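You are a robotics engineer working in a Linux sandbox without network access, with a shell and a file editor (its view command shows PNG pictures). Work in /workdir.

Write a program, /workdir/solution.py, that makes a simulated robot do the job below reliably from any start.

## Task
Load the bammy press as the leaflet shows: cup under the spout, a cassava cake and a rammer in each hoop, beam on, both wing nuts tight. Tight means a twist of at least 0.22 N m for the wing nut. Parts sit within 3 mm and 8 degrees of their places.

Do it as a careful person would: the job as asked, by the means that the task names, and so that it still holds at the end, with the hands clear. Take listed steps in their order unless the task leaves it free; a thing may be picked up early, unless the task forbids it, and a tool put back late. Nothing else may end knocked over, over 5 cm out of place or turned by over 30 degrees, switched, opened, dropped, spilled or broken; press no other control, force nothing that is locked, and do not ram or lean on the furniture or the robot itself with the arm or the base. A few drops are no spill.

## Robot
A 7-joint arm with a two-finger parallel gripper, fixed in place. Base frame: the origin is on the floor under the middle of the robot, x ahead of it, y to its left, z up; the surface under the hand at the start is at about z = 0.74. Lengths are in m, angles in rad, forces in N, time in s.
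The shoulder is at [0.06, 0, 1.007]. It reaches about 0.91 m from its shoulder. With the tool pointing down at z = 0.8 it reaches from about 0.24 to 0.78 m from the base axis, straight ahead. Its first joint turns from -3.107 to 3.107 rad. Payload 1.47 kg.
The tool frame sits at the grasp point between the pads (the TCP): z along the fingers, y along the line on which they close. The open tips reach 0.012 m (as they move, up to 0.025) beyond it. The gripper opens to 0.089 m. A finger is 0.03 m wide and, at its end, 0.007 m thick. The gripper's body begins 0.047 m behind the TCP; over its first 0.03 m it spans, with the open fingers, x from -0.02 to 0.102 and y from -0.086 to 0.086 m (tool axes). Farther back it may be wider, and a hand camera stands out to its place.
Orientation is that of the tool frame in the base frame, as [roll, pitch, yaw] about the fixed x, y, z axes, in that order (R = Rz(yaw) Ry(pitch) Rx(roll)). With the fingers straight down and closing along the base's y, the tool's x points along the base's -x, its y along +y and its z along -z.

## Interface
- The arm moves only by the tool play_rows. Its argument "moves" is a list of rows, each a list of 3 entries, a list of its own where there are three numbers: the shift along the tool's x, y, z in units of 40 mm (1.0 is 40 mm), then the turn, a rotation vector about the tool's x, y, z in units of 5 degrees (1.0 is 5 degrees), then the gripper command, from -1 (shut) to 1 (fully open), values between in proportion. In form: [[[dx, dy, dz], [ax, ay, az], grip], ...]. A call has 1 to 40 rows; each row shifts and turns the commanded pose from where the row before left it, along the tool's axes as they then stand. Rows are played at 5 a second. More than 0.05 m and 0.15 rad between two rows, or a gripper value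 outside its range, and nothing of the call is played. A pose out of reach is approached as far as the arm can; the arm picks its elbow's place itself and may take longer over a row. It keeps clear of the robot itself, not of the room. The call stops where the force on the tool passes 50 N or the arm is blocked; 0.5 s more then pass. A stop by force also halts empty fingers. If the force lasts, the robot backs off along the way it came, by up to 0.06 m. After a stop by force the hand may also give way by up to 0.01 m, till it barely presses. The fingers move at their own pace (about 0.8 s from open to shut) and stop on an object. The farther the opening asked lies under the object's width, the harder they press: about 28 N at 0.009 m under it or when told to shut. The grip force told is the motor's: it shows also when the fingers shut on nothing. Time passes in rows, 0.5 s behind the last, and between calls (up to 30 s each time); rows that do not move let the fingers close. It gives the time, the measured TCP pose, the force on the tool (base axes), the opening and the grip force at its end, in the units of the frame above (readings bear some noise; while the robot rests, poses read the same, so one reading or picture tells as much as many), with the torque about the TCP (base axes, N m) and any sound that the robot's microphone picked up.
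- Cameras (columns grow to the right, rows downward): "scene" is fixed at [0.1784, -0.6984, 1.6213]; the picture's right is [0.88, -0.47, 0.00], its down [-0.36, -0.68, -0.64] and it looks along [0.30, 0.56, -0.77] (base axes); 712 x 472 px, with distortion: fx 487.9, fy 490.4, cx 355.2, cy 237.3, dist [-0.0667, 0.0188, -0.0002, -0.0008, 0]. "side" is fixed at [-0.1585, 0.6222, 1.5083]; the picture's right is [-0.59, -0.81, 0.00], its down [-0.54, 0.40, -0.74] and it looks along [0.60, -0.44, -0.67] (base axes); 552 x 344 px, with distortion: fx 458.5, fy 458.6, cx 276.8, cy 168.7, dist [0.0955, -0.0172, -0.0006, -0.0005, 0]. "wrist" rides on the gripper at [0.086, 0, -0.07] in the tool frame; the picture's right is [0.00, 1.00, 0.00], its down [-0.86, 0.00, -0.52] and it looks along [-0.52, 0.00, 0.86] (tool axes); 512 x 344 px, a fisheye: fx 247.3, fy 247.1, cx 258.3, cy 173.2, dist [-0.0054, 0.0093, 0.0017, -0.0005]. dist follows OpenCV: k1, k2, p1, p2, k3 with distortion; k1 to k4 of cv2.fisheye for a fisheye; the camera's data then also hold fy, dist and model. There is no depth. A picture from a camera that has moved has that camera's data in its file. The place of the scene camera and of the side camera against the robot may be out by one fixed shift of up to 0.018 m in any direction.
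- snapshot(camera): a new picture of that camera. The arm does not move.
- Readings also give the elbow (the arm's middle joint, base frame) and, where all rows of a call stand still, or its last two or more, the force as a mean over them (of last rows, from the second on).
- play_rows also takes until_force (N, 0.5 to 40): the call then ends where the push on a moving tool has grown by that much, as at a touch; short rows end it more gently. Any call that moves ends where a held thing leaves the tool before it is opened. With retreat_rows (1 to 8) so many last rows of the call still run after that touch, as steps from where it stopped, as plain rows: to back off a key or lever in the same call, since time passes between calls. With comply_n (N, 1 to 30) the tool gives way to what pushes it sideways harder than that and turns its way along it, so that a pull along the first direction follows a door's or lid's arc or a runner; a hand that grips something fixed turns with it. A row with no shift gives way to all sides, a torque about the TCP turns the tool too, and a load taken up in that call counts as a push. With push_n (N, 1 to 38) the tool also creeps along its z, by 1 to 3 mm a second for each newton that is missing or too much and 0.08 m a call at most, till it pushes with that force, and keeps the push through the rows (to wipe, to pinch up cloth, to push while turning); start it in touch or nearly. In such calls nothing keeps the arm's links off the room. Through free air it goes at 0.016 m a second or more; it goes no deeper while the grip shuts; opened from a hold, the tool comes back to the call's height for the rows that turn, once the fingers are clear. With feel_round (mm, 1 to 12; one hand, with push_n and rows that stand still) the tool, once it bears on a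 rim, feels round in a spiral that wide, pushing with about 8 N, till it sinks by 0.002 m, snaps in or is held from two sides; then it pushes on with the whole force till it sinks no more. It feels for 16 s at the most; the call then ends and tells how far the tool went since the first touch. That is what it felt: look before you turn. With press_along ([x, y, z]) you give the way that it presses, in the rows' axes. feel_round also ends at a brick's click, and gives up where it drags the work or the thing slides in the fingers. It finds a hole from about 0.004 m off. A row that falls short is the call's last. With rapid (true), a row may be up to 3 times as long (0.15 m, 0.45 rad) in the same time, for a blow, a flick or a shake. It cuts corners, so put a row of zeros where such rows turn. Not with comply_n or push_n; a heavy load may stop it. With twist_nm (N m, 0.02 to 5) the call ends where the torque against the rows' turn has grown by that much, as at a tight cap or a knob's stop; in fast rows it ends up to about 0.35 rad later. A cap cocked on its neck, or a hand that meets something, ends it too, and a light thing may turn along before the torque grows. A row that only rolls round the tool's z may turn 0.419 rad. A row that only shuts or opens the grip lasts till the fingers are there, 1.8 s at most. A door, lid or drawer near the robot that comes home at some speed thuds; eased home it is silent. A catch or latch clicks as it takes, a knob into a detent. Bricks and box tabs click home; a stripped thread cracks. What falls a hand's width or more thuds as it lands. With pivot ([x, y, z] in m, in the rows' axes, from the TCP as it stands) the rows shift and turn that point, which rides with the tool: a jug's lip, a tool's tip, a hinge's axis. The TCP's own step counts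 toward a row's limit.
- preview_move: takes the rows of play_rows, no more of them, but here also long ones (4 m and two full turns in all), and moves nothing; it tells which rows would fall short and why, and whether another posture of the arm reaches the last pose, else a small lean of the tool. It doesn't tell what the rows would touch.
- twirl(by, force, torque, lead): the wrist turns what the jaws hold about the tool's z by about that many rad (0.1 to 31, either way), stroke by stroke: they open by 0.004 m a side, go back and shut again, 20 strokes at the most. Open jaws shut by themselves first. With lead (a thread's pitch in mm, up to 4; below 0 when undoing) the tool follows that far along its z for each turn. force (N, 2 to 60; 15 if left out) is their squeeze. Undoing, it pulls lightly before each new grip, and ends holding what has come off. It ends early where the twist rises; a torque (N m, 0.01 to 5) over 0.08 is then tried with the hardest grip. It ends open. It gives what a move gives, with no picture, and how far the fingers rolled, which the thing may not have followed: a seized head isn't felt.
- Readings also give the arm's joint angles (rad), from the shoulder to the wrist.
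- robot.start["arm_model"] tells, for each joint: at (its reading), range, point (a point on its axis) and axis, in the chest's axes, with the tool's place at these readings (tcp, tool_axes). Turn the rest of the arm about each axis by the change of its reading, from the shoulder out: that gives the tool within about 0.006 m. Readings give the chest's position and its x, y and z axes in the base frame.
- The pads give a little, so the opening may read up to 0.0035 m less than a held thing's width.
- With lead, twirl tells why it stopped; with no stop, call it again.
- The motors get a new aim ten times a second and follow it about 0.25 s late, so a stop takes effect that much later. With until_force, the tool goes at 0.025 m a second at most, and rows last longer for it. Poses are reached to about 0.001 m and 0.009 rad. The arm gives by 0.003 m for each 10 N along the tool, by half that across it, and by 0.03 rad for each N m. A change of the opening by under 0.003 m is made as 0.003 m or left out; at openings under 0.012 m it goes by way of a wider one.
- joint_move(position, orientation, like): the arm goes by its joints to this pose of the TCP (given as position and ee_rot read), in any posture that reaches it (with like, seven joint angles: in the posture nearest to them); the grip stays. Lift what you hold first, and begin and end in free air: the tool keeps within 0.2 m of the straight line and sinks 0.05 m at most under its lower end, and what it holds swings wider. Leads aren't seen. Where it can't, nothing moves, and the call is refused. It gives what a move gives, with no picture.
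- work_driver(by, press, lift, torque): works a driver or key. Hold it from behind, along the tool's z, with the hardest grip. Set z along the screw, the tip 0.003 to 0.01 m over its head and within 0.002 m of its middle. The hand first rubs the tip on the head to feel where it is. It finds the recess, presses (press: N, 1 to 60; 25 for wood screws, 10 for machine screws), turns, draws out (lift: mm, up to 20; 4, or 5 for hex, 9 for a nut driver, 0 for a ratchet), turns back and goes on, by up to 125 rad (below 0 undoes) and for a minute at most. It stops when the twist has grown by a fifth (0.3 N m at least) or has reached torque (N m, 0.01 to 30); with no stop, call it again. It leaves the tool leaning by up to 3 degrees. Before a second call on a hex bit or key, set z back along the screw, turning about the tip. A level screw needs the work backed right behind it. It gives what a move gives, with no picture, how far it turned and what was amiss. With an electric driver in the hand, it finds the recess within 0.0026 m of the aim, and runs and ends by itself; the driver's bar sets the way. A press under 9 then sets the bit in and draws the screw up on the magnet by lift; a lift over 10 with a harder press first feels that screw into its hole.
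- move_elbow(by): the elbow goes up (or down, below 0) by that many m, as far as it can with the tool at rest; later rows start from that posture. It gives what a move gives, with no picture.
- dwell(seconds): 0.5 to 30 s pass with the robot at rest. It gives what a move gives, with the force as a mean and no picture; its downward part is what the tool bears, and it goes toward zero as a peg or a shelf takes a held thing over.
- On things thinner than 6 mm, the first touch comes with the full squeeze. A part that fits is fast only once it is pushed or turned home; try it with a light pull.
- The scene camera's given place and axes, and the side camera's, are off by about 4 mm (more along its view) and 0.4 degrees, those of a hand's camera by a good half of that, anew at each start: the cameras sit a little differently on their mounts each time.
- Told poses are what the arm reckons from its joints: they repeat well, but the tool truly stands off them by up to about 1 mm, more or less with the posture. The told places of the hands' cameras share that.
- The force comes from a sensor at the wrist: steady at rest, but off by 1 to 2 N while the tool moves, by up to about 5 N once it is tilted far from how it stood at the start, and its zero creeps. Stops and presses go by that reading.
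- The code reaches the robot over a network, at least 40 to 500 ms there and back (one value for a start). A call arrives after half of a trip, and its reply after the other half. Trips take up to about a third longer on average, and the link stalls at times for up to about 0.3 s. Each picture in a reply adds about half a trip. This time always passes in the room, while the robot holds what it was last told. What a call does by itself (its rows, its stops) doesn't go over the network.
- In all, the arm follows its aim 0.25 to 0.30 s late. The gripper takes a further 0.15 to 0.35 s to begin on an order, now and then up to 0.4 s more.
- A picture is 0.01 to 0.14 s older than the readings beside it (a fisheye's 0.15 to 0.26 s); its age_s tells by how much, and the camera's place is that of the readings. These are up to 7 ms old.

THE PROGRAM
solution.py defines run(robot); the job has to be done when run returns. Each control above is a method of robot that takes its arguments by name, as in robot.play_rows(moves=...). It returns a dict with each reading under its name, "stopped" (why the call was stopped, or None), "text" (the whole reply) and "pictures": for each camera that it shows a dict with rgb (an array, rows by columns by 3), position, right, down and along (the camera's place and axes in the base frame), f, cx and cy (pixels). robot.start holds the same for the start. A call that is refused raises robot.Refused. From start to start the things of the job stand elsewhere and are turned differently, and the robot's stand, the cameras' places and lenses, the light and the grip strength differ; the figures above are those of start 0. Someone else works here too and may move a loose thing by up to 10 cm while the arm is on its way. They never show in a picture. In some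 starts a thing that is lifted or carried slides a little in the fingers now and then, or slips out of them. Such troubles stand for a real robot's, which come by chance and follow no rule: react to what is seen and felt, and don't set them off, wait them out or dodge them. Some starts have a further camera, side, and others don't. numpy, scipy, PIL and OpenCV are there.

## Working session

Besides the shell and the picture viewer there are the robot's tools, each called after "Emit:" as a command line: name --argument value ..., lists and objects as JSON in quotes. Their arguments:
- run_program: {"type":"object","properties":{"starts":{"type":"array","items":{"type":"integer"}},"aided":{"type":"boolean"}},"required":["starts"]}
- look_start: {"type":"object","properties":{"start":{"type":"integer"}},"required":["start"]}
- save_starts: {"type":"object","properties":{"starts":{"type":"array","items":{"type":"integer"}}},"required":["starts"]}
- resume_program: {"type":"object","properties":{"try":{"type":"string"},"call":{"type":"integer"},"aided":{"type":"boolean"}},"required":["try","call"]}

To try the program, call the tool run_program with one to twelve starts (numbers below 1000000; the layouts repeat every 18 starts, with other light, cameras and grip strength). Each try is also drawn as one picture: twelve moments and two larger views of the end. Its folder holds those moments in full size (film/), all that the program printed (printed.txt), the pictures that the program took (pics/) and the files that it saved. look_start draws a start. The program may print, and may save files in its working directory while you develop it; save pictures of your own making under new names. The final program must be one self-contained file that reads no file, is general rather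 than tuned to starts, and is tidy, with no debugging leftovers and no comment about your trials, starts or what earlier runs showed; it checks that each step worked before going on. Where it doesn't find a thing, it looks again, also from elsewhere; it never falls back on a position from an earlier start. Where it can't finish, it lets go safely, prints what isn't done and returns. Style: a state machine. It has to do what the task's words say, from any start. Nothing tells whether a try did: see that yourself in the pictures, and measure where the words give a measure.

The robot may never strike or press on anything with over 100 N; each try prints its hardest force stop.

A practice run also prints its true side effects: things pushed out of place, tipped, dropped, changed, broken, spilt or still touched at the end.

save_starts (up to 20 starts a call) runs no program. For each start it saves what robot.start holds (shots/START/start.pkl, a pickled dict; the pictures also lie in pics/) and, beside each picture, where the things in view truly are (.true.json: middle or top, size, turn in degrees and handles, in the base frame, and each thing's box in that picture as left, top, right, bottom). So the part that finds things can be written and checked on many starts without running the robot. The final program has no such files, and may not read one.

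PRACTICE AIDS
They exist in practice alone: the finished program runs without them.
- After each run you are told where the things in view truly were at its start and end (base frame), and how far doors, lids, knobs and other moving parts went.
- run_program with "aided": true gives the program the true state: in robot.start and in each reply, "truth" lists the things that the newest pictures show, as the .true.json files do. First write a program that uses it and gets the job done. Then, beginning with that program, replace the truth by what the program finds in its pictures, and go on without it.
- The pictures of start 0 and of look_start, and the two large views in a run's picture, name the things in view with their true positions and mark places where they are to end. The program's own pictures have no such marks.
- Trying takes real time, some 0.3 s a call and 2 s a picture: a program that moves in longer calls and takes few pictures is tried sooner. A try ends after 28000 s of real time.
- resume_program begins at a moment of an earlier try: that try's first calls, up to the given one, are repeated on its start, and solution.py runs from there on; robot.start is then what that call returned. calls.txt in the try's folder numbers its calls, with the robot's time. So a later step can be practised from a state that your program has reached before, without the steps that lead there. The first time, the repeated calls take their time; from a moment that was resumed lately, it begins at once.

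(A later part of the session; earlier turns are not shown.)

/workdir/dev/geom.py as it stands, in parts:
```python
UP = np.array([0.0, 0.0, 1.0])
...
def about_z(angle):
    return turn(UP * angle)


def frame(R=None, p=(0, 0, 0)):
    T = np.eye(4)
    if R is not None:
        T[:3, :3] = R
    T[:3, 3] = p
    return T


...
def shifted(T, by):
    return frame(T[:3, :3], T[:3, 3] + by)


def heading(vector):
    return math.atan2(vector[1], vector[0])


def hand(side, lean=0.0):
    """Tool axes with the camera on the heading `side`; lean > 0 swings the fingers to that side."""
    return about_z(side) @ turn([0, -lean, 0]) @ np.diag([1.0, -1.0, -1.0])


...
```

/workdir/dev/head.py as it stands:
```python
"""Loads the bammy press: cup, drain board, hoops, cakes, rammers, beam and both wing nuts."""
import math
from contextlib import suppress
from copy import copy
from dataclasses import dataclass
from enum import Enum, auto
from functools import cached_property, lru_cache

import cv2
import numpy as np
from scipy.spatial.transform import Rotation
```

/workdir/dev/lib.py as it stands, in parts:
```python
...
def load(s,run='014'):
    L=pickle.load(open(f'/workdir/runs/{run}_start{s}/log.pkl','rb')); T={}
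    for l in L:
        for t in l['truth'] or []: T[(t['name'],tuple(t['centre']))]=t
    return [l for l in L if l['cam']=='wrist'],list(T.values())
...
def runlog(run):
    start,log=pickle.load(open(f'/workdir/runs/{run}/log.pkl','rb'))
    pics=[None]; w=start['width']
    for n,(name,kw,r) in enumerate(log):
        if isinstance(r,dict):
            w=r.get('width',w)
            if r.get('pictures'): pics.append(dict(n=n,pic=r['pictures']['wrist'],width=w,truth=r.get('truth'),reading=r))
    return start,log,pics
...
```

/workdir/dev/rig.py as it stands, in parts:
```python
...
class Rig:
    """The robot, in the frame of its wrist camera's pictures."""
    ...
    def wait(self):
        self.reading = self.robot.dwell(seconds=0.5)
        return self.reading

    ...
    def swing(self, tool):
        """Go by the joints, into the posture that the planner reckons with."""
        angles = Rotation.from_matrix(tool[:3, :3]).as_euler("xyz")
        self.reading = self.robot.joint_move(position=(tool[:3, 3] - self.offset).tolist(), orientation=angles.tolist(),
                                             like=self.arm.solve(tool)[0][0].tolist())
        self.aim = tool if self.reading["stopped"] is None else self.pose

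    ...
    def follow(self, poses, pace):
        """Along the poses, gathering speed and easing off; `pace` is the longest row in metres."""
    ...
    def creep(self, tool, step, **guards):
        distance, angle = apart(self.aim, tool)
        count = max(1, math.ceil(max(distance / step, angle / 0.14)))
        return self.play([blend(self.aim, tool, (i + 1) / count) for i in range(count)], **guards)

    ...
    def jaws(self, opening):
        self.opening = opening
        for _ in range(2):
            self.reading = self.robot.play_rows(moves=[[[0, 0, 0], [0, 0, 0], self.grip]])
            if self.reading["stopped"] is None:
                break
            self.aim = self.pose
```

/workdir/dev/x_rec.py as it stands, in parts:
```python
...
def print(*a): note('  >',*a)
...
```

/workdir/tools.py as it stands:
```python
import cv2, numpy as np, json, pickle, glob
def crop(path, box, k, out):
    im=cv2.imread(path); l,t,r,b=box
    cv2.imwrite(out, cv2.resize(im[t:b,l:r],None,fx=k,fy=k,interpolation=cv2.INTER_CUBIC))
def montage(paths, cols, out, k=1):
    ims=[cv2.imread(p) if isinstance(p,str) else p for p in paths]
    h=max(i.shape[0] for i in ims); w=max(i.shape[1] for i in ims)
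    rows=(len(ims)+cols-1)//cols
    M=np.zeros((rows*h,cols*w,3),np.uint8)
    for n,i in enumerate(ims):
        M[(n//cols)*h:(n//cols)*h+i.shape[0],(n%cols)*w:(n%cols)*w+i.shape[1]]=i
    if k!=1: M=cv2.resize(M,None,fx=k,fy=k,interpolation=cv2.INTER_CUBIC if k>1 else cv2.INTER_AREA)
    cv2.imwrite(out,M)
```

```bash
cd /workdir/dev; python3 - <<'E'
from lib import *
def dump(run,a,b):
    start,log,pics=runlog(run); print(run)
    for n in range(a,b):
        name,kw,r=log[n]
        if 'position' not in r: continue
        print(n,name[:5],len(kw.get('moves',[])),'%.1f'%((kw['moves'][0][2]+1)/2*89) if 'moves' in kw else '',r['clock'],r['position'][2],'w',r['width'],'ff',r['finger_force'],'F',r['wrist_force'],(r.get('stopped') or '')[17:40])
dump('020_start16',272,280);dump('020_start16',297,304); dump('020_start17',199,206); dump('020_start17',329,337); dump('020_start1',198,206)
E
grep -a -i -B1 -A1 'broken\|dent' /workdir/runs/020_start11/*.txt | head -20; ls /workdir/runs/020_start11
```

```text
020_start16
272 play_ 12 55.0 485.9 0.7747 w 0.0547 ff 0.1 F [-0.2, 0.3, 0.1] 
273 play_ 1 36.0 487.1 0.7749 w 0.0368 ff 3.6 F [-0.1, 0.5, 0.9] 
274 play_ 4 36.0 488.6 0.8198 w 0.0368 ff 1.9 F [0.0, 0.2, -0.3] 
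275 play_ 40 36.0 497.8 0.9144 w 0.0368 ff 2.5 F [-0.1, 0.3, -0.4] 
276 play_ 2 36.0 498.8 0.9033 w 0.0368 ff 1.7 F [0.0, 0.2, -0.3] 
277 play_ 2 36.0 499.9 0.8875 w 0.0368 ff 2.0 F [0.1, 0.3, -0.1] 
278 play_ 9 36.0 502.4 0.8751 w 0.0368 ff 1.6 F [-0.1, 0.3, -0.1] 
279 play_ 1 49.0 503.6 0.8753 w 0.0496 ff 0.1 F [-0.1, 0.3, 0.1] 
020_start16
297 play_ 12 55.0 538.8 0.7744 w 0.0547 ff 0.1 F [-0.2, 0.6, 0.2] 
298 play_ 1 36.0 541.0 0.7749 w 0.0456 ff 0.0 F [-0.1, 0.5, 0.2]  the held thing left th
299 play_ 1 36.0 541.9 0.7751 w 0.0371 ff 2.3 F [-0.3, 0.4, 0.9] 
300 play_ 1 33.0 544.0 0.7749 w 0.036 ff 7.4 F [0.0, 0.4, 0.3]  the held thing left th
301 play_ 1 33.0 545.4 0.775 w 0.0347 ff 0.1 F [-0.2, 0.6, 0.2] 
302 dwell 0  546.6 0.7754 w 0.0307 ff 19.8 F [-1.0, 0.0, 2.4] 
303 play_ 1 56.0 547.6 0.775 w 0.056 ff 0.0 F [-0.3, 0.5, 0.0] 
020_start17
199 play_ 12 55.0 359.2 0.7731 w 0.0542 ff 0.0 F [-0.6, 0.1, 0.1] 
200 play_ 1 36.0 360.4 0.7735 w 0.0367 ff 2.7 F [-0.7, -0.2, 0.6] 
201 play_ 4 36.0 361.8 0.8184 w 0.0367 ff 2.6 F [-0.7, 0.2, -0.5] 
202 play_ 21 36.0 367.1 0.9004 w 0.0367 ff 2.6 F [-0.6, 0.0, -0.3] 
203 play_ 2 36.0 368.0 0.8859 w 0.0367 ff 2.7 F [-0.6, 0.3, -0.5] 
204 play_ 9 36.0 370.4 0.8735 w 0.0367 ff 2.5 F [-0.8, 0.0, -0.1] 
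205 play_ 1 49.0 371.6 0.8735 w 0.0483 ff 0.1 F [-0.7, 0.0, 0.2] 
020_start17
329 play_ 12 55.0 590.3 0.7695 w 0.0549 ff 0.1 F [-0.9, -0.5, 1.0] 
330 play_ 1 36.0 592.4 0.7698 w 0.0385 ff 0.8 F [-1.2, -0.6, 1.5]  the held thing left th
331 play_ 1 36.0 593.7 0.7699 w 0.0451 ff 0.0 F [-0.8, -0.6, 0.6]  the held thing left th
332 play_ 1 33.0 595.5 0.7709 w 0.0374 ff 10.2 F [-0.5, -0.3, 1.5]  the held thing left th
333 play_ 1 33.0 596.8 0.7713 w 0.0343 ff 5.5 F [-1.1, -0.4, 1.2] 
334 play_ 4 33.0 598.2 0.8156 w 0.0343 ff 5.0 F [-0.9, -0.8, 0.7] 
335 play_ 16 33.0 602.2 0.796 w 0.0343 ff 5.3 F [-0.7, -0.6, 0.8] 
336 play_ 13 33.0 605.4 0.7714 w 0.0343 ff 5.0 F [-0.8, -0.7, 0.7] 
020_start1
198 play_ 12 55.0 407.2 0.7722 w 0.0549 ff 0.1 F [0.1, -0.2, -0.3] 
199 play_ 1 36.0 408.6 0.7726 w 0.0372 ff 2.1 F [-0.3, -0.5, 0.4] 
200 play_ 1 33.0 410.0 0.7732 w 0.0353 ff 4.9 F [-0.1, -0.4, 0.5] 
201 play_ 4 33.0 411.6 0.8174 w 0.0353 ff 4.9 F [0.3, -0.6, -0.3] 
202 play_ 28 33.0 418.5 0.9017 w 0.0353 ff 4.6 F [0.4, -0.2, -0.3] 
203 play_ 2 33.0 419.6 0.8856 w 0.0353 ff 4.7 F [0.1, -0.3, -0.3] 
204 play_ 9 33.0 422.2 0.8735 w 0.0353 ff 4.6 F [0.7, 0.0, -0.6] 
205 play_ 1 49.0 423.6 0.8734 w 0.0484 ff 0.1 F [0.7, -0.3, -0.4] 
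calls.txt
film
film.png
log.pkl
pics
printed.txt
solution.py
trace.txt
```

```bash
cd /workdir/dev; cat > x_cake.py <<'E'

def run(robot):
    rig=Rig(robot); out=[]
    cakes=[t for t in robot.start['truth'] if 'cake' in t['name']]
    others=[t for t in robot.start['truth']]
    def ok(t):
        c=np.array(t['centre']); return np.hypot(c[0]-0.06,c[1])<0.705 and t['tilt']<2
    cakes=[t for t in cakes if ok(t)][:2]
    def row(o,z=0): return [[0,0,z],[0,0,0],2*o/89-1]
    for k,t in enumerate(cakes):
        c=np.array(t['centre']); side=heading(c-rig.arm.shoulder)
        T=frame(hand(side),c+UP*0.024)
        rig.swing(shifted(T,UP*0.25)); rig.jaws(0.055); rig.follow([shifted(T,UP*0.12)],0.03)
        tr=robot.snapshot(camera='wrist')['truth']; c=np.array(min((x for x in tr if 'cake' in x['name']),key=lambda x:np.linalg.norm(c-x['centre']))['centre'])
        T=frame(hand(side),c+UP*0.024); rig.follow([shifted(T,UP*0.04)],0.03); rig.creep(T,0.004,until_force=4)
        def go(rows):
            t0=rig.reading['clock']; r=rig.reading=robot.play_rows(moves=rows)
            return '%.1f/%.1f/%.1fs%s'%(r['width']*1000,r['finger_force'],r['clock']-t0,'!' if r['stopped'] else '')
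        plans=[(55,40),(55,39),(55,38),(46,38),(55,37),(46,37),(46,36),(55,36)] if k==0 else [(46,43,40,37),(45,42,39,36),(45,42,39,36,33)]
        for plan in plans:
            line=[]
            for rep in range(3):
                go([row(55)]); a=[go([row(o)]) for o in plan][-1]
                r=rig.wait(); line.append(a+' %.1f/%.1f'%(r['width']*1000,r['finger_force']))
            out.append('%s %s'%(plan,' | '.join(line)))
        go([row(55)]); rig.opening=0.055; rig.aim=rig.pose; rig.follow([shifted(T,UP*0.2)],0.03)
    open('out.txt','w').write('\n'.join(out)+'\n')
E
cat head.py geom.py shape.py models.py vision.py world.py plan.py rig.py x_cake.py > ../solution.py
```

```text
(no output)
```

Emit:
run_program --starts '[11,15,16,17,1]' --aided true

```text
start 11: the program crashed; ended at 0 s after 1 calls; force stops 0; side effects: none; picture: runs/021_start11/film.png
truly, at the start (base frame, m): enamel drip cup middle [0.67, -0.164, 0.76], turned -136.0 degrees; drain board middle [0.359, 0.138, 0.749], turned 88.0 degrees; press beam middle [0.355, -0.395, 0.75], turned 94.0 degrees; steel hoop middle [0.49, 0.162, 0.758], turned -8.0 degrees; cassava cake middle [0.529, 0.487, 0.75], turned -144.0 degrees; wooden rammer middle [0.367, -0.118, 0.758], turned -45.0 degrees; steel hoop middle [0.346, 0.439, 0.758], turned 123.0 degrees; cassava cake middle [0.671, 0.203, 0.75], turned -31.0 degrees; wooden rammer middle [0.624, -0.518, 0.758], turned -84.0 degrees; steel hoop middle [0.655, 0.284, 0.758], turned 115.0 degrees; cassava cake middle [0.487, 0.232, 0.75], turned 92.0 degrees; wooden rammer middle [0.636, -0.315, 0.758], turned 8.0 degrees; wing nut middle [0.726, -0.367, 0.749], turned -60.0 degrees; wing nut middle [0.479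, -0.313, 0.749], turned 47.0 degrees
truly, at the end (base frame, m): enamel drip cup middle [0.67, -0.164, 0.76], turned -136.0 degrees; drain board middle [0.359, 0.138, 0.749], turned 88.0 degrees; press beam middle [0.355, -0.395, 0.75], turned 94.0 degrees; steel hoop middle [0.49, 0.162, 0.758], turned -8.0 degrees; cassava cake middle [0.529, 0.487, 0.75], turned -144.0 degrees; wooden rammer middle [0.367, -0.118, 0.758], turned -45.0 degrees; steel hoop middle [0.346, 0.439, 0.758], turned 123.0 degrees; cassava cake middle [0.671, 0.203, 0.75], turned -31.0 degrees; wooden rammer middle [0.624, -0.518, 0.758], turned -84.0 degrees; steel hoop middle [0.655, 0.284, 0.758], turned 115.0 degrees; cassava cake middle [0.487, 0.232, 0.75], turned 92.0 degrees; wooden rammer middle [0.636, -0.315, 0.758], turned 8.0 degrees; wing nut middle [0.726, -0.367, 0.749], turned -60.0 degrees; wing nut middle [0.479, -0.313, 0.749], turned 47.0 degrees
Traceback (most recent call last):
  File "solution.py", line 1135, in run
    rig.swing(shifted(T,UP*0.25)); rig.jaws(0.055); rig.follow([shifted(T,UP*0.12)],0.03)
    ~~~~~~~~~^^^^^^^^^^^^^^^^^^^^
  File "solution.py", line 1073, in swing
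    self.reading = self.robot.joint_move(position=(tool[:3, 3] - self.offset).tolist(), orientation=angles.tolist(),
                   ~~~~~~~~~~~~~~~~~~~~~^^^^^^^^^^^^^^^^^^^^^^^^^^^^^^^^^^^^^^^^^^^^^^^^^^^^^^^^^^^^^^^^^^^^^^^^^^^^
Refused: it found no way there; nothing moved

start 15: the program crashed; ended at 0 s after 1 calls; force stops 0; side effects: none; picture: runs/021_start15/film.png
truly, at the start (base frame, m): enamel drip cup middle [0.356, -0.216, 0.76], turned -119.0 degrees; drain board middle [0.37, 0.251, 0.749], turned 90.0 degrees; press beam middle [0.42, -0.441, 0.75], turned -81.0 degrees; steel hoop middle [0.736, 0.269, 0.758], turned -88.0 degrees; cassava cake middle [0.503, 0.496, 0.753], turned 42.0 degrees; wooden rammer middle [0.436, -0.184, 0.758], turned -67.0 degrees; steel hoop middle [0.609, 0.246, 0.758], turned -13.0 degrees; cassava cake middle [0.733, 0.17, 0.75], turned -125.0 degrees; wooden rammer middle [0.657, -0.293, 0.758], turned 60.0 degrees; steel hoop middle [0.506, 0.234, 0.758], turned -55.0 degrees; cassava cake middle [0.657, 0.35, 0.75], turned 68.0 degrees; wooden rammer middle [0.417, -0.095, 0.758], turned 124.0 degrees; wing nut middle [0.655, -0.219, 0.749], turned -169.0 degrees; wing nut middle [0.602, -0.392, 0.749], turned 100.0 degrees; green cutting mat middle [0.576, 0.457, 0.742], turned -88.0 degrees
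truly, at the end (base frame, m): enamel drip cup middle [0.356, -0.216, 0.76], turned -119.0 degrees; drain board middle [0.37, 0.251, 0.749], turned 90.0 degrees; press beam middle [0.42, -0.441, 0.75], turned -81.0 degrees; steel hoop middle [0.736, 0.269, 0.758], turned -88.0 degrees; cassava cake middle [0.503, 0.496, 0.753], turned 42.0 degrees; wooden rammer middle [0.436, -0.184, 0.758], turned -67.0 degrees; steel hoop middle [0.609, 0.246, 0.758], turned -13.0 degrees; cassava cake middle [0.733, 0.17, 0.75], turned -125.0 degrees; wooden rammer middle [0.657, -0.293, 0.758], turned 60.0 degrees; steel hoop middle [0.506, 0.234, 0.758], turned -55.0 degrees; cassava cake middle [0.657, 0.35, 0.75], turned 68.0 degrees; wooden rammer middle [0.417, -0.095, 0.758], turned 124.0 degrees; wing nut middle [0.655, -0.219, 0.749], turned -169.0 degrees; wing nut middle [0.602, -0.392, 0.749], turned 100.0 degrees; green cutting mat middle [0.576, 0.457, 0.742], turned -88.0 degrees
Traceback (most recent call last):
  File "solution.py", line 1135, in run
    rig.swing(shifted(T,UP*0.25)); rig.jaws(0.055); rig.follow([shifted(T,UP*0.12)],0.03)
    ~~~~~~~~~^^^^^^^^^^^^^^^^^^^^
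  File "solution.py", line 1073, in swing
    self.reading = self.robot.joint_move(position=(tool[:3, 3] - self.offset).tolist(), orientation=angles.tolist(),
                   ~~~~~~~~~~~~~~~~~~~~~^^^^^^^^^^^^^^^^^^^^^^^^^^^^^^^^^^^^^^^^^^^^^^^^^^^^^^^^^^^^^^^^^^^^^^^^^^^^
Refused: it found no way there; nothing moved

start 16: the program ran to its end; ended at 218 s after 169 calls; force stops 0; side effects: none; picture: runs/021_start16/film.png
truly, at the start (base frame, m): enamel drip cup middle [0.627, -0.33, 0.76], turned -124.0 degrees; drain board middle [0.348, 0.021, 0.749], turned -76.0 degrees; press beam middle [0.321, -0.359, 0.75], turned 89.0 degrees; steel hoop middle [0.606, 0.418, 0.758], turned -42.0 degrees; cassava cake middle [0.521, 0.212, 0.75], turned 30.0 degrees; wooden rammer middle [0.639, -0.122, 0.758], turned 78.0 degrees; steel hoop middle [0.641, 0.08, 0.758], turned 91.0 degrees; cassava cake middle [0.52, 0.14, 0.75], turned -169.0 degrees; wooden rammer middle [0.637, -0.452, 0.758], turned 151.0 degrees; steel hoop middle [0.738, 0.263, 0.758], turned 4.0 degrees; cassava cake middle [0.304, 0.393, 0.75], turned 128.0 degrees; wooden rammer middle [0.459, -0.354, 0.758], turned 156.0 degrees; wing nut middle [0.557, -0.454, 0.749], turned -71.0 degrees; wing nut middle [0.406, -0.188, 0.749], turned -166.0 degrees
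truly, at the end (base frame, m): enamel drip cup middle [0.627, -0.33, 0.76], turned -124.0 degrees; drain board middle [0.348, 0.021, 0.749], turned -76.0 degrees; press beam middle [0.321, -0.359, 0.75], turned 89.0 degrees; steel hoop middle [0.606, 0.418, 0.758], turned -42.0 degrees; cassava cake middle [0.522, 0.214, 0.75], turned 34.0 degrees; wooden rammer middle [0.639, -0.122, 0.758], turned 78.0 degrees; steel hoop middle [0.641, 0.08, 0.758], turned 91.0 degrees; cassava cake middle [0.52, 0.14, 0.75], turned -169.0 degrees; wooden rammer middle [0.637, -0.452, 0.758], turned 151.0 degrees; steel hoop middle [0.738, 0.263, 0.758], turned 4.0 degrees; cassava cake middle [0.304, 0.393, 0.75], turned 128.0 degrees; wooden rammer middle [0.459, -0.354, 0.758], turned 156.0 degrees; wing nut middle [0.557, -0.454, 0.749], turned -71.0 degrees; wing nut middle [0.406, -0.188, 0.749], turned -166.0 degrees; green cutting mat middle [0.51, 0.31, 0.742], turned -90.0 degrees

start 17: the program ran to its end; ended at 210 s after 169 calls; force stops 0; side effects: bammy cake3 broken; picture: runs/021_start17/film.png
truly, at the start (base frame, m): enamel drip cup middle [0.589, -0.201, 0.76], turned -98.0 degrees; drain board middle [0.324, 0.361, 0.749], turned 100.0 degrees; press beam middle [0.332, -0.168, 0.75], turned -91.0 degrees; steel hoop middle [0.509, 0.575, 0.758], turned 15.0 degrees; cassava cake middle [0.496, 0.298, 0.75], turned 67.0 degrees; wooden rammer middle [0.679, -0.174, 0.758], turned 39.0 degrees; steel hoop middle [0.419, -0.041, 0.758], turned -65.0 degrees; cassava cake middle [0.778, 0.475, 0.75], turned -100.0 degrees; wooden rammer middle [0.44, -0.206, 0.758], turned -137.0 degrees; steel hoop middle [0.641, 0.273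, 0.758], turned 143.0 degrees; cassava cake middle [0.565, 0.348, 0.75], turned 98.0 degrees; wooden rammer middle [0.622, -0.313, 0.758], turned -22.0 degrees; wing nut middle [0.514, -0.267, 0.749], turned -109.0 degrees; wing nut middle [0.282, -0.171, 0.749], turned 83.0 degrees
truly, at the end (base frame, m): enamel drip cup middle [0.589, -0.201, 0.76], turned -98.0 degrees; drain board middle [0.324, 0.361, 0.749], turned 100.0 degrees; press beam middle [0.332, -0.168, 0.75], turned -91.0 degrees; steel hoop middle [0.509, 0.575, 0.758], turned 15.0 degrees; cassava cake middle [0.498, 0.299, 0.75], turned 68.0 degrees; wooden rammer middle [0.679, -0.174, 0.758], turned 39.0 degrees; steel hoop middle [0.419, -0.041, 0.758], turned -65.0 degrees; cassava cake middle [0.778, 0.475, 0.75], turned -100.0 degrees; wooden rammer middle [0.44, -0.206, 0.758], turned -137.0 degrees; steel hoop middle [0.641, 0.273, 0.758], turned 143.0 degrees; cassava cake middle [0.565, 0.349, 0.75], turned 98.0 degrees; wooden rammer middle [0.622, -0.313, 0.758], turned -22.0 degrees; wing nut middle [0.514, -0.267, 0.749], turned -109.0 degrees; wing nut middle [0.282, -0.171, 0.749], turned 83.0 degrees; green cutting mat middle [0.51, 0.46, 0.742], turned -90.0 degrees; leaflet middle [0.808, 0.099, 0.873], turned -95.0 degrees

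start 1: the program crashed; ended at 0 s after 1 calls; force stops 0; side effects: none; picture: runs/021_start1/film.png
truly, at the start (base frame, m): enamel drip cup middle [0.572, -0.177, 0.76], turned 170.0 degrees; drain board middle [0.264, 0.21, 0.749], turned -84.0 degrees; press beam middle [0.31, -0.163, 0.75], turned -85.0 degrees; steel hoop middle [0.441, 0.314, 0.758], turned -41.0 degrees; cassava cake middle [0.483, 0.553, 0.75], turned -172.0 degrees; wooden rammer middle [0.608, -0.086, 0.758], turned -4.0 degrees; steel hoop middle [0.556, 0.363, 0.758], turned -27.0 degrees; cassava cake middle [0.246, 0.427, 0.75], turned 80.0 degrees; wooden rammer middle [0.416, -0.19, 0.758], turned 46.0 degrees; steel hoop middle [0.366, 0.203, 0.758], turned -169.0 degrees; cassava cake middle [0.324, 0.567, 0.75], turned -68.0 degrees; wooden rammer middle [0.575, -0.288, 0.758], turned 178.0 degrees; wing nut middle [0.672, -0.284, 0.749], turned -104.0 degrees; wing nut middle [0.673, -0.375, 0.749], turned -135.0 degrees; leaflet middle [0.77, -0.029, 0.873], turned -92.0 degrees
truly, at the end (base frame, m): enamel drip cup middle [0.572, -0.177, 0.76], turned 170.0 degrees; drain board middle [0.264, 0.21, 0.749], turned -84.0 degrees; press beam middle [0.31, -0.163, 0.75], turned -85.0 degrees; steel hoop middle [0.441, 0.314, 0.758], turned -41.0 degrees; cassava cake middle [0.483, 0.553, 0.75], turned -172.0 degrees; wooden rammer middle [0.608, -0.086, 0.758], turned -4.0 degrees; steel hoop middle [0.556, 0.363, 0.758], turned -27.0 degrees; cassava cake middle [0.246, 0.427, 0.75], turned 80.0 degrees; wooden rammer middle [0.416, -0.19, 0.758], turned 46.0 degrees; steel hoop middle [0.366, 0.203, 0.758], turned -169.0 degrees; cassava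 cake middle [0.324, 0.567, 0.75], turned -68.0 degrees; wooden rammer middle [0.575, -0.288, 0.758], turned 178.0 degrees; wing nut middle [0.672, -0.284, 0.749], turned -104.0 degrees; wing nut middle [0.673, -0.375, 0.749], turned -135.0 degrees; leaflet middle [0.77, -0.029, 0.873], turned -92.0 degrees
Traceback (most recent call last):
  File "solution.py", line 1135, in run
    rig.swing(shifted(T,UP*0.25)); rig.jaws(0.055); rig.follow([shifted(T,UP*0.12)],0.03)
    ~~~~~~~~~^^^^^^^^^^^^^^^^^^^^
  File "solution.py", line 1073, in swing
    self.reading = self.robot.joint_move(position=(tool[:3, 3] - self.offset).tolist(), orientation=angles.tolist(),
                   ~~~~~~~~~~~~~~~~~~~~~^^^^^^^^^^^^^^^^^^^^^^^^^^^^^^^^^^^^^^^^^^^^^^^^^^^^^^^^^^^^^^^^^^^^^^^^^^^^
Refused: it found no way there; nothing moved
```

```bash
cd /workdir/runs; for s in 11 15 16 17 1; do echo == $s; cat 021_start$s/out.txt; done
```

```text
== 11
== 15
== 16
(55, 40) 40.0/0.7/1.2s 40.0/0.8 | 40.3/0.8/1.2s 40.3/0.5 | 40.3/0.0/1.2s 40.3/0.4
(55, 39) 39.2/0.5/2.3s! 39.2/0.8 | 39.2/0.4/1.2s 39.2/0.8 | 39.2/0.5/2.2s! 38.7/0.9
(55, 38) 38.4/2.0/1.3s 38.4/0.9 | 37.6/2.8/1.2s 37.6/1.5 | 37.6/1.5/1.4s 37.6/2.4
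(46, 38) 38.1/1.6/1.2s 38.4/1.4 | 38.1/2.0/1.1s 37.6/1.4 | 38.4/0.9/1.3s 38.4/1.0
(55, 37) 35.5/16.2/1.4s 37.6/1.4 | 37.1/2.3/1.3s 37.1/2.2 | 36.5/10.2/1.3s 37.6/1.5
(46, 37) 37.1/2.5/1.3s 37.1/1.9 | 37.6/1.7/1.2s 37.6/1.9 | 36.8/2.3/1.4s 36.8/2.1
(46, 36) 36.8/2.3/1.7s 36.8/2.6 | 36.5/2.4/1.3s 36.8/2.2 | 36.5/2.6/1.2s 36.5/2.0
(55, 36) 39.7/1.8/2.2s! 36.5/1.5 | 35.5/2.6/1.6s 36.0/3.0 | 36.5/2.0/1.3s 36.5/2.2
(46, 43, 40, 37) 37.1/0.0/1.4s 37.1/0.1 | 36.8/0.1/1.4s 36.8/0.0 | 36.5/0.1/1.3s 36.5/0.0
(45, 42, 39, 36) 36.5/0.1/1.3s 36.5/0.1 | 36.0/0.2/1.4s 36.0/0.1 | 35.5/0.0/1.4s 35.5/0.0
(45, 42, 39, 36, 33) 33.3/0.1/1.3s 33.3/0.0 | 32.8/0.1/1.4s 32.8/0.0 | 32.3/0.1/1.5s 32.3/0.1
== 17
(55, 40) 39.9/0.1/1.2s 39.9/0.0 | 39.9/0.1/1.2s 39.9/0.1 | 39.9/0.1/1.2s 39.9/0.1
(55, 39) 39.2/0.9/1.2s 39.2/0.5 | 39.5/0.7/1.3s 39.5/1.1 | 38.8/0.5/1.2s 38.8/0.6
(55, 38) 38.5/1.2/1.4s 38.5/0.2 | 37.1/1.9/1.4s 37.1/1.9 | 35.7/18.5/1.2s 38.8/0.7
(46, 38) 38.1/0.8/1.0s 38.1/0.9 | 38.5/0.0/2.0s! 38.8/0.5 | 38.1/0.6/1.2s 38.1/1.2
(55, 37) 37.4/1.0/2.0s! 37.4/1.0 | 36.7/1.9/1.6s 36.7/2.0 | 37.1/1.4/1.4s 37.1/1.8
(46, 37) 37.1/1.9/1.2s 36.7/2.0 | 37.4/1.9/1.2s 37.4/1.2 | 38.1/1.3/1.8s! 46.9/0.1
(46, 36) 36.7/1.9/1.2s 36.7/1.8 | 36.4/3.1/1.5s 36.4/2.1 | 37.1/0.2/2.2s! 31.5/14.7
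(55, 36) 36.4/1.9/1.2s 36.4/1.9 | 36.0/1.4/1.4s 36.0/1.6 | 36.4/1.6/1.4s 36.4/1.3
(46, 43, 40, 37) 39.5/0.2/1.8s! 37.4/1.8 | 32.5/12.9/1.3s 37.4/1.8 | 36.7/2.0/1.3s 36.7/1.3
(45, 42, 39, 36) 36.7/1.1/1.8s! 36.7/1.8 | 35.7/1.9/1.2s 35.7/2.1 | 35.7/2.3/1.7s 35.7/2.5
(45, 42, 39, 36, 33) 33.9/4.9/1.0s 33.9/5.9 | 33.6/3.0/1.1s 33.6/3.6 | 33.6/3.7/1.0s 33.6/3.0
== 1cat: 021_start11/out.txt: No such file or directory
cat: 021_start15/out.txt: No such file or directory
cat: 021_start1/out.txt: No such file or directory
```

```bash
cd /workdir/dev; cat > x_cake.py <<'E'

def run(robot):
    rig=Rig(robot); out=[]
    cakes=[t for t in robot.start['truth'] if 'cake' in t['name']]
    def ok(t):
        c=np.array(t['centre']); return np.hypot(c[0]-0.06,c[1])<0.705 and t['tilt']<2
    cakes=sorted((t for t in cakes if ok(t)),key=lambda t:np.hypot(*t['centre'][:2]))[:1]
    def row(o,z=0): return [[0,0,z],[0,0,0],2*o/89-1]
    for k,t in enumerate(cakes):
        c=np.array(t['centre']); side=heading(c-rig.arm.shoulder)
        T=frame(hand(side),c+UP*0.024)
        rig.swing(shifted(T,UP*0.25-0.1*about_z(side)[:,0])); rig.jaws(0.055); rig.follow([shifted(T,UP*0.12)],0.03)
        tr=robot.snapshot(camera='wrist')['truth']; c=np.array(min((x for x in tr if 'cake' in x['name']),key=lambda x:np.linalg.norm(c-x['centre']))['centre'])
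        T=frame(hand(side),c+UP*0.024); rig.follow([shifted(T,UP*0.04)],0.03)
        r=robot.preview_move(moves=[row(50)]); out.append(str({k:v for k,v in r.items() if k!='truth'})[:600])
        probe=(lambda: robot.preview_move(moves=[row(50)])) if 'width' in r else (lambda: robot.snapshot(camera='wrist'))
        def trial(a,b,z,n=8):
            robot.play_rows(moves=[row(a)]); t0=robot.dwell(seconds=0.5)['clock']
            R=[robot.play_rows(moves=[row(b,z)])]+[probe() for i in range(n)]
            out.append('%d>%d '%(a,b)+' '.join('%.1fs:%.1f/%.0f%s'%(r['clock']-t0,r['width']*1000,r['finger_force'],'!' if r.get('stopped') else '') for r in R))
        for i in range(3): trial(55,37,0.02*(-1)**i,5)
        rig.reading=robot.dwell(seconds=0.5); rig.aim=rig.pose; rig.jaws(0.055); rig.creep(T,0.004,until_force=4)
        for i in range(10): trial(55,37,0.02*(-1)**i)
    open('out.txt','w').write('\n'.join(out)+'\n')
E
cat head.py geom.py shape.py models.py vision.py world.py plan.py rig.py x_cake.py > ../solution.py
```

```text
(no output)
```

Emit:
run_program --starts '[11,17,0]' --aided true

```text
start 11: the program crashed; ended at 13 s after 14 calls; force stops 0; side effects: none; picture: runs/022_start11/film.png
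truly, at the start (base frame, m): enamel drip cup middle [0.67, -0.164, 0.76], turned -136.0 degrees; drain board middle [0.359, 0.138, 0.749], turned 88.0 degrees; press beam middle [0.355, -0.395, 0.75], turned 94.0 degrees; steel hoop middle [0.49, 0.162, 0.758], turned -8.0 degrees; cassava cake middle [0.529, 0.487, 0.75], turned -144.0 degrees; wooden rammer middle [0.367, -0.118, 0.758], turned -45.0 degrees; steel hoop middle [0.346, 0.439, 0.758], turned 123.0 degrees; cassava cake middle [0.671, 0.203, 0.75], turned -31.0 degrees; wooden rammer middle [0.624, -0.518, 0.758], turned -84.0 degrees; steel hoop middle [0.655, 0.284, 0.758], turned 115.0 degrees; cassava cake middle [0.487, 0.232, 0.75], turned 92.0 degrees; wooden rammer middle [0.636, -0.315, 0.758], turned 8.0 degrees; wing nut middle [0.726, -0.367, 0.749], turned -60.0 degrees; wing nut middle [0.479, -0.313, 0.749], turned 47.0 degrees
truly, at the end (base frame, m): enamel drip cup middle [0.67, -0.164, 0.76], turned -136.0 degrees; drain board middle [0.359, 0.138, 0.749], turned 88.0 degrees; press beam middle [0.355, -0.395, 0.75], turned 94.0 degrees; steel hoop middle [0.49, 0.162, 0.758], turned -8.0 degrees; cassava cake middle [0.529, 0.487, 0.75], turned -144.0 degrees; wooden rammer middle [0.367, -0.118, 0.758], turned -45.0 degrees; steel hoop middle [0.346, 0.439, 0.758], turned 123.0 degrees; cassava cake middle [0.671, 0.203, 0.75], turned -31.0 degrees; wooden rammer middle [0.624, -0.518, 0.758], turned -84.0 degrees; steel hoop middle [0.655, 0.284, 0.758], turned 115.0 degrees; cassava cake middle [0.487, 0.232, 0.75], turned 92.0 degrees; wooden rammer middle [0.636, -0.315, 0.758], turned 8.0 degrees; wing nut middle [0.726, -0.367, 0.749], turned -60.0 degrees; wing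 nut middle [0.479, -0.313, 0.749], turned 47.0 degrees; green cutting mat middle [0.51, 0.36, 0.742], turned -90.0 degrees; leaflet middle [0.836, -0.017, 0.873], turned -90.0 degrees
Traceback (most recent call last):
  File "solution.py", line 1143, in run
    for i in range(3): trial(55,37,0.02*(-1)**i,5)
                       ~~~~~^^^^^^^^^^^^^^^^^^^^^^
  File "solution.py", line 1142, in trial
    out.append('%d>%d '%(a,b)+' '.join('%.1fs:%.1f/%.0f%s'%(r['clock']-t0,r['width']*1000,r['finger_force'],'!' if r.get('stopped') else '') for r in R))
                              ~~~~~~~~^^^^^^^^^^^^^^^^^^^^^^^^^^^^^^^^^^^^^^^^^^^^^^^^^^^^^^^^^^^^^^^^^^^^^^^^^^^^^^^^^^^^^^^^^^^^^^^^^^^^^^^^^^^^^^^^^^
  File "solution.py", line 1142, in <genexpr>
    out.append('%d>%d '%(a,b)+' '.join('%.1fs:%.1f/%.0f%s'%(r['clock']-t0,r['width']*1000,r['finger_force'],'!' if r.get('stopped') else '') for r in R))
                                                            ~^^^^^^^^^
KeyError: 'clock'

start 17: the program crashed; ended at 12 s after 14 calls; force stops 0; side effects: none; picture: runs/022_start17/film.png
truly, at the start (base frame, m): enamel drip cup middle [0.589, -0.201, 0.76], turned -98.0 degrees; drain board middle [0.324, 0.361, 0.749], turned 100.0 degrees; press beam middle [0.332, -0.168, 0.75], turned -91.0 degrees; steel hoop middle [0.509, 0.575, 0.758], turned 15.0 degrees; cassava cake middle [0.496, 0.298, 0.75], turned 67.0 degrees; wooden rammer middle [0.679, -0.174, 0.758], turned 39.0 degrees; steel hoop middle [0.419, -0.041, 0.758], turned -65.0 degrees; cassava cake middle [0.778, 0.475, 0.75], turned -100.0 degrees; wooden rammer middle [0.44, -0.206, 0.758], turned -137.0 degrees; steel hoop middle [0.641, 0.273, 0.758], turned 143.0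 degrees; cassava cake middle [0.565, 0.348, 0.75], turned 98.0 degrees; wooden rammer middle [0.622, -0.313, 0.758], turned -22.0 degrees; wing nut middle [0.514, -0.267, 0.749], turned -109.0 degrees; wing nut middle [0.282, -0.171, 0.749], turned 83.0 degrees
truly, at the end (base frame, m): enamel drip cup middle [0.589, -0.201, 0.76], turned -98.0 degrees; drain board middle [0.324, 0.361, 0.749], turned 100.0 degrees; press beam middle [0.332, -0.168, 0.75], turned -91.0 degrees; steel hoop middle [0.509, 0.575, 0.758], turned 15.0 degrees; cassava cake middle [0.496, 0.298, 0.75], turned 67.0 degrees; wooden rammer middle [0.679, -0.174, 0.758], turned 39.0 degrees; steel hoop middle [0.419, -0.041, 0.758], turned -65.0 degrees; cassava cake middle [0.778, 0.475, 0.75], turned -100.0 degrees; wooden rammer middle [0.44, -0.206, 0.758], turned -137.0 degrees; steel hoop middle [0.641, 0.273, 0.758], turned 143.0 degrees; cassava cake middle [0.565, 0.348, 0.75], turned 98.0 degrees; wooden rammer middle [0.622, -0.313, 0.758], turned -22.0 degrees; wing nut middle [0.514, -0.267, 0.749], turned -109.0 degrees; wing nut middle [0.282, -0.171, 0.749], turned 83.0 degrees; green cutting mat middle [0.51, 0.46, 0.742], turned -90.0 degrees; leaflet middle [0.808, 0.099, 0.873], turned -95.0 degrees
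Traceback (most recent call last):
  File "solution.py", line 1143, in run
    for i in range(3): trial(55,37,0.02*(-1)**i,5)
                       ~~~~~^^^^^^^^^^^^^^^^^^^^^^
  File "solution.py", line 1142, in trial
    out.append('%d>%d '%(a,b)+' '.join('%.1fs:%.1f/%.0f%s'%(r['clock']-t0,r['width']*1000,r['finger_force'],'!' if r.get('stopped') else '') for r in R))
                              ~~~~~~~~^^^^^^^^^^^^^^^^^^^^^^^^^^^^^^^^^^^^^^^^^^^^^^^^^^^^^^^^^^^^^^^^^^^^^^^^^^^^^^^^^^^^^^^^^^^^^^^^^^^^^^^^^^^^^^^^^^
  File "solution.py", line 1142, in <genexpr>
    out.append('%d>%d '%(a,b)+' '.join('%.1fs:%.1f/%.0f%s'%(r['clock']-t0,r['width']*1000,r['finger_force'],'!' if r.get('stopped') else '') for r in R))
                                                            ~^^^^^^^^^
KeyError: 'clock'

start 0: the program crashed; ended at 14 s after 14 calls; force stops 0; side effects: none; picture: runs/022_start0/film.png
truly, at the start (base frame, m): enamel drip cup middle [0.65, -0.112, 0.76], turned -14.0 degrees; drain board middle [0.375, 0.154, 0.749], turned 83.0 degrees; press beam middle [0.342, -0.28, 0.75], turned -85.0 degrees; steel hoop middle [0.635, 0.082, 0.758], turned 93.0 degrees; cassava cake middle [0.355, 0.454, 0.75], turned 116.0 degrees; wooden rammer middle [0.314, -0.038, 0.758], turned -180.0 degrees; steel hoop middle [0.471, 0.543, 0.758], turned 100.0 degrees; cassava cake middle [0.651, 0.33, 0.75], turned 82.0 degrees; wooden rammer middle [0.648, -0.427, 0.758], turned 45.0 degrees; steel hoop middle [0.51, 0.219, 0.758], turned -159.0 degrees; cassava cake middle [0.546, 0.388, 0.754], turned 27.0 degrees; wooden rammer middle [0.552, -0.496, 0.758], turned 163.0 degrees; wing nut middle [0.438, -0.374, 0.749], turned 147.0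 degrees; wing nut middle [0.569, -0.335, 0.749], turned 147.0 degrees
truly, at the end (base frame, m): enamel drip cup middle [0.65, -0.112, 0.76], turned -14.0 degrees; drain board middle [0.375, 0.154, 0.749], turned 83.0 degrees; press beam middle [0.342, -0.28, 0.75], turned -85.0 degrees; steel hoop middle [0.635, 0.082, 0.758], turned 93.0 degrees; cassava cake middle [0.355, 0.454, 0.75], turned 116.0 degrees; wooden rammer middle [0.314, -0.038, 0.758], turned -180.0 degrees; steel hoop middle [0.471, 0.543, 0.758], turned 100.0 degrees; cassava cake middle [0.651, 0.33, 0.75], turned 82.0 degrees; wooden rammer middle [0.648, -0.427, 0.758], turned 45.0 degrees; steel hoop middle [0.51, 0.219, 0.758], turned -159.0 degrees; cassava cake middle [0.546, 0.388, 0.754], turned 27.0 degrees; wooden rammer middle [0.552, -0.496, 0.758], turned 163.0 degrees; wing nut middle [0.438, -0.374, 0.749], turned 147.0 degrees; wing nut middle [0.569, -0.335, 0.749], turned 147.0 degrees; green cutting mat middle [0.558, 0.416, 0.742], turned -89.0 degrees
Traceback (most recent call last):
  File "solution.py", line 1143, in run
    for i in range(3): trial(55,37,0.02*(-1)**i,5)
                       ~~~~~^^^^^^^^^^^^^^^^^^^^^^
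  File "solution.py", line 1142, in trial
    out.append('%d>%d '%(a,b)+' '.join('%.1fs:%.1f/%.0f%s'%(r['clock']-t0,r['width']*1000,r['finger_force'],'!' if r.get('stopped') else '') for r in R))
                              ~~~~~~~~^^^^^^^^^^^^^^^^^^^^^^^^^^^^^^^^^^^^^^^^^^^^^^^^^^^^^^^^^^^^^^^^^^^^^^^^^^^^^^^^^^^^^^^^^^^^^^^^^^^^^^^^^^^^^^^^^^
  File "solution.py", line 1142, in <genexpr>
    out.append('%d>%d '%(a,b)+' '.join('%.1fs:%.1f/%.0f%s'%(r['clock']-t0,r['width']*1000,r['finger_force'],'!' if r.get('stopped') else '') for r in R))
                                                            ~^^^^^^^^^
KeyError: 'clock'
```

```bash
cd /workdir/runs; for s in 11 17 0; do echo == $s; cat 022_start$s/out.txt; done
```

```text
== 11
== 17
== 0cat: 022_start11/out.txt: No such file or directory
cat: 022_start17/out.txt: No such file or directory
cat: 022_start0/out.txt: No such file or directory
```

```bash
cd /workdir/dev; cat > x_cake.py <<'E'

def run(robot):
    import pickle
    rig=Rig(robot); out=[]
    cakes=[t for t in robot.start['truth'] if 'cake' in t['name']]
    def ok(t):
        c=np.array(t['centre']); return np.hypot(c[0]-0.06,c[1])<0.705 and t['tilt']<2
    cakes=sorted((t for t in cakes if ok(t)),key=lambda t:np.hypot(*t['centre'][:2]))[:1]
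    def row(o,z=0): return [[0,0,z],[0,0,0],2*o/89-1]
    for k,t in enumerate(cakes):
        c=np.array(t['centre']); side=heading(c-rig.arm.shoulder)
        T=frame(hand(side),c+UP*0.024)
        rig.swing(shifted(T,UP*0.25-0.1*about_z(side)[:,0])); rig.jaws(0.055); rig.follow([shifted(T,UP*0.12)],0.03)
        tr=robot.snapshot(camera='wrist')['truth']; c=np.array(min((x for x in tr if 'cake' in x['name']),key=lambda x:np.linalg.norm(c-x['centre']))['centre'])
        T=frame(hand(side),c+UP*0.024); rig.follow([shifted(T,UP*0.04)],0.03)
        def trial(a,b,z,n=12):
            robot.play_rows(moves=[row(a)]); t0=robot.dwell(seconds=0.5)['clock']
            out.append((a,b,z,t0,robot.play_rows(moves=[row(b,z)]),[robot.snapshot(camera='wrist') for i in range(n)],robot.dwell(seconds=0.5)))
        trial(55,37,0.02,6); trial(40,36,-0.02,6); trial(37,35.5,0.02,6)
        rig.reading=robot.dwell(seconds=0.5); rig.aim=rig.pose; rig.jaws(0.055); rig.creep(T,0.004,until_force=4)
        for i in range(6): trial(55,36,0.02*(-1)**i)
    pickle.dump(out,open('out.pkl','wb'))
E
cat head.py geom.py shape.py models.py vision.py world.py plan.py rig.py x_cake.py > ../solution.py
```

```text
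(no output)
```

Emit:
run_program --starts '[11]' --aided true

```text
start 11: the program ran to its end; ended at 72 s after 134 calls; force stops 0; side effects: bammy cake3 is still touched; picture: runs/023_start11/film.png
truly, at the start (base frame, m): enamel drip cup middle [0.67, -0.164, 0.76], turned -136.0 degrees; drain board middle [0.359, 0.138, 0.749], turned 88.0 degrees; press beam middle [0.355, -0.395, 0.75], turned 94.0 degrees; steel hoop middle [0.49, 0.162, 0.758], turned -8.0 degrees; cassava cake middle [0.529, 0.487, 0.75], turned -144.0 degrees; wooden rammer middle [0.367, -0.118, 0.758], turned -45.0 degrees; steel hoop middle [0.346, 0.439, 0.758], turned 123.0 degrees; cassava cake middle [0.671, 0.203, 0.75], turned -31.0 degrees; wooden rammer middle [0.624, -0.518, 0.758], turned -84.0 degrees; steel hoop middle [0.655, 0.284, 0.758], turned 115.0 degrees; cassava cake middle [0.487, 0.232, 0.75], turned 92.0 degrees; wooden rammer middle [0.636, -0.315, 0.758], turned 8.0 degrees; wing nut middle [0.726, -0.367, 0.749], turned -60.0 degrees; wing nut middle [0.479, -0.313, 0.749], turned 47.0 degrees
truly, at the end (base frame, m): enamel drip cup middle [0.67, -0.164, 0.76], turned -136.0 degrees; drain board middle [0.359, 0.138, 0.749], turned 88.0 degrees; press beam middle [0.355, -0.395, 0.75], turned 94.0 degrees; steel hoop middle [0.49, 0.162, 0.758], turned -8.0 degrees; cassava cake middle [0.529, 0.487, 0.75], turned -144.0 degrees; wooden rammer middle [0.367, -0.118, 0.758], turned -45.0 degrees; steel hoop middle [0.346, 0.439, 0.758], turned 123.0 degrees; cassava cake middle [0.671, 0.203, 0.75], turned -31.0 degrees; wooden rammer middle [0.624, -0.518, 0.758], turned -84.0 degrees; steel hoop middle [0.655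, 0.284, 0.758], turned 115.0 degrees; cassava cake middle [0.488, 0.232, 0.75], turned 91.0 degrees; wooden rammer middle [0.636, -0.315, 0.758], turned 8.0 degrees; wing nut middle [0.726, -0.367, 0.749], turned -60.0 degrees; wing nut middle [0.479, -0.313, 0.749], turned 47.0 degrees; green cutting mat middle [0.51, 0.36, 0.742], turned -90.0 degrees; leaflet middle [0.836, -0.017, 0.873], turned -90.0 degrees
```

```bash
cd /workdir/dev; cat > x_t.py <<'E'
from lib import *
out=pickle.load(open('/workdir/runs/023_start11/out.pkl','rb'))
def gapw(p):
    g=cv2.GaussianBlur(p['rgb'].astype(np.float32).mean(2),(0,0),1)[285:300].mean(0)
    dark=g<0.5*(g[150:360].max()+g.min())*0.75
    c=258; l=c-np.argmax(dark[c::-1]); r=c+np.argmax(dark[c:]); return r-l
for a,b,z,t0,r,S,d in out:
    print(a,b,'%.1fs %.1f/%.0f%s'%(r['clock']-t0,r['width']*1000,r['finger_force'],'!' if r['stopped'] else ''),' '.join('%d'%gapw(s['pictures']['wrist']) for s in S),'%.1fs %.1f/%.0f'%(d['clock']-t0,d['width']*1000,d['finger_force']))
print(S[0]['taken'],{k:v for k,v in S[0]['pictures']['wrist'].items() if k in('age_s',)},[t for t in S[0]['truth'] if 'cake' in t['name']][:1])
montage([s['pictures']['wrist']['rgb'][190:,150:370,::-1] for s in out[3][5]],6,'/workdir/v/a.png')
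E
python3 x_t.py
```

```text
55 37 1.4s 36.7/0 96 96 96 96 96 96 3.4s 36.7/0
40 36 1.2s 36.1/0 98 98 98 98 98 98 3.5s 36.1/0
37 35.5 0.8s 36.1/0 98 93 98 98 98 97 2.9s 36.1/0
55 36 1.5s 34.4/20 91 89 88 86 100 94 95 95 95 95 95 95 4.5s 36.7/2
55 36 1.4s 36.7/2 98 94 93 93 93 93 93 93 93 93 94 93 4.5s 36.7/2
55 36 2.0s 37.2/3! 101 96 94 96 93 88 86 87 97 97 96 97 5.0s 37.2/0
55 36 1.4s 36.4/2 93 93 93 94 93 93 93 93 93 93 93 93 4.5s 36.4/2
55 36 1.2s 35.6/6 93 93 92 87 86 94 96 95 97 97 97 92 4.4s 36.7/2
55 36 1.2s 35.3/8 93 91 88 99 109 108 97 97 94 92 93 92 4.3s 35.6/3
 {'age_s': 0.249} [{'name': 'cassava cake', 'centre': [0.529, 0.487, 0.75], 'size': [0.041, 0.041, 0.02], 'yaw': -144.0, 'tilt': 0, 'foot_top_z': [0.74, 0.76]}]
```

```bash
cd /workdir/dev; cat > x_cake.py <<'E'

def run(robot):
    rig=Rig(robot); out=[]
    cakes=[t for t in robot.start['truth'] if 'cake' in t['name']]
    def ok(t):
        c=np.array(t['centre']); return np.hypot(c[0]-0.06,c[1])<0.705 and t['tilt']<2
    cakes=sorted((t for t in cakes if ok(t)),key=lambda t:np.hypot(*t['centre'][:2]))[:1]
    def row(o,a=0): return [[0,0,0],[0,0,a],2*o/89-1]
    for k,t in enumerate(cakes):
        c=np.array(t['centre']); side=heading(c-rig.arm.shoulder)
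        T=frame(hand(side),c+UP*0.024)
        rig.swing(shifted(T,UP*0.25-0.1*about_z(side)[:,0])); rig.jaws(0.055); rig.follow([shifted(T,UP*0.12)],0.03)
        tr=robot.snapshot(camera='wrist')['truth']; c=np.array(min((x for x in tr if 'cake' in x['name']),key=lambda x:np.linalg.norm(c-x['centre']))['centre'])
        T=frame(hand(side),c+UP*0.024); rig.follow([shifted(T,UP*0.04)],0.03); rig.creep(T,0.004,until_force=4)
        def go(rows):
            t0=rig.reading['clock']; r=rig.reading=robot.play_rows(moves=rows); d=rig.wait()
            return '%.1f/%.0f/%.1f%s>%.1f/%.0f'%(r['width']*1000,r['finger_force'],r['clock']-t0,'!' if r['stopped'] else '',d['width']*1000,d['finger_force'])
        wig=lambda L:[row(o,0.3*(-1)**i) for i,o in enumerate(L)]
        plans={'42>38.5':(42,[row(38.5)]),
          'ramp.5':(45,[row(o) for o in np.arange(44.5,36.9,-0.5)]),
          'ramp.5wig':(45,wig(np.arange(44.5,36.9,-0.5))),
          'ramp1wig':(47,wig(np.arange(46,36.9,-1))),
          'steps':(46,[row(o) for o in [43,43,40,40,37,37]]),
          '55>37wig':(55,wig([37]*6)),
          '41>37':(41,[row(37)]),
          '55>37':(55,[row(37)]),
          '55>34':(55,[row(34)])}
        for name,(a,rows) in plans.items():
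            line=[]
            for rep in range(6):
                robot.play_rows(moves=[row(55)]); rig.reading=robot.play_rows(moves=[row(a)]); line.append(go(rows))
            out.append('%s %s'%(name,' '.join(line)))
        robot.play_rows(moves=[row(55)])
    open('out.txt','w').write('\n'.join(out)+'\n')
E
cat head.py geom.py shape.py models.py vision.py world.py plan.py rig.py x_cake.py > ../solution.py
```

```text
(no output)
```

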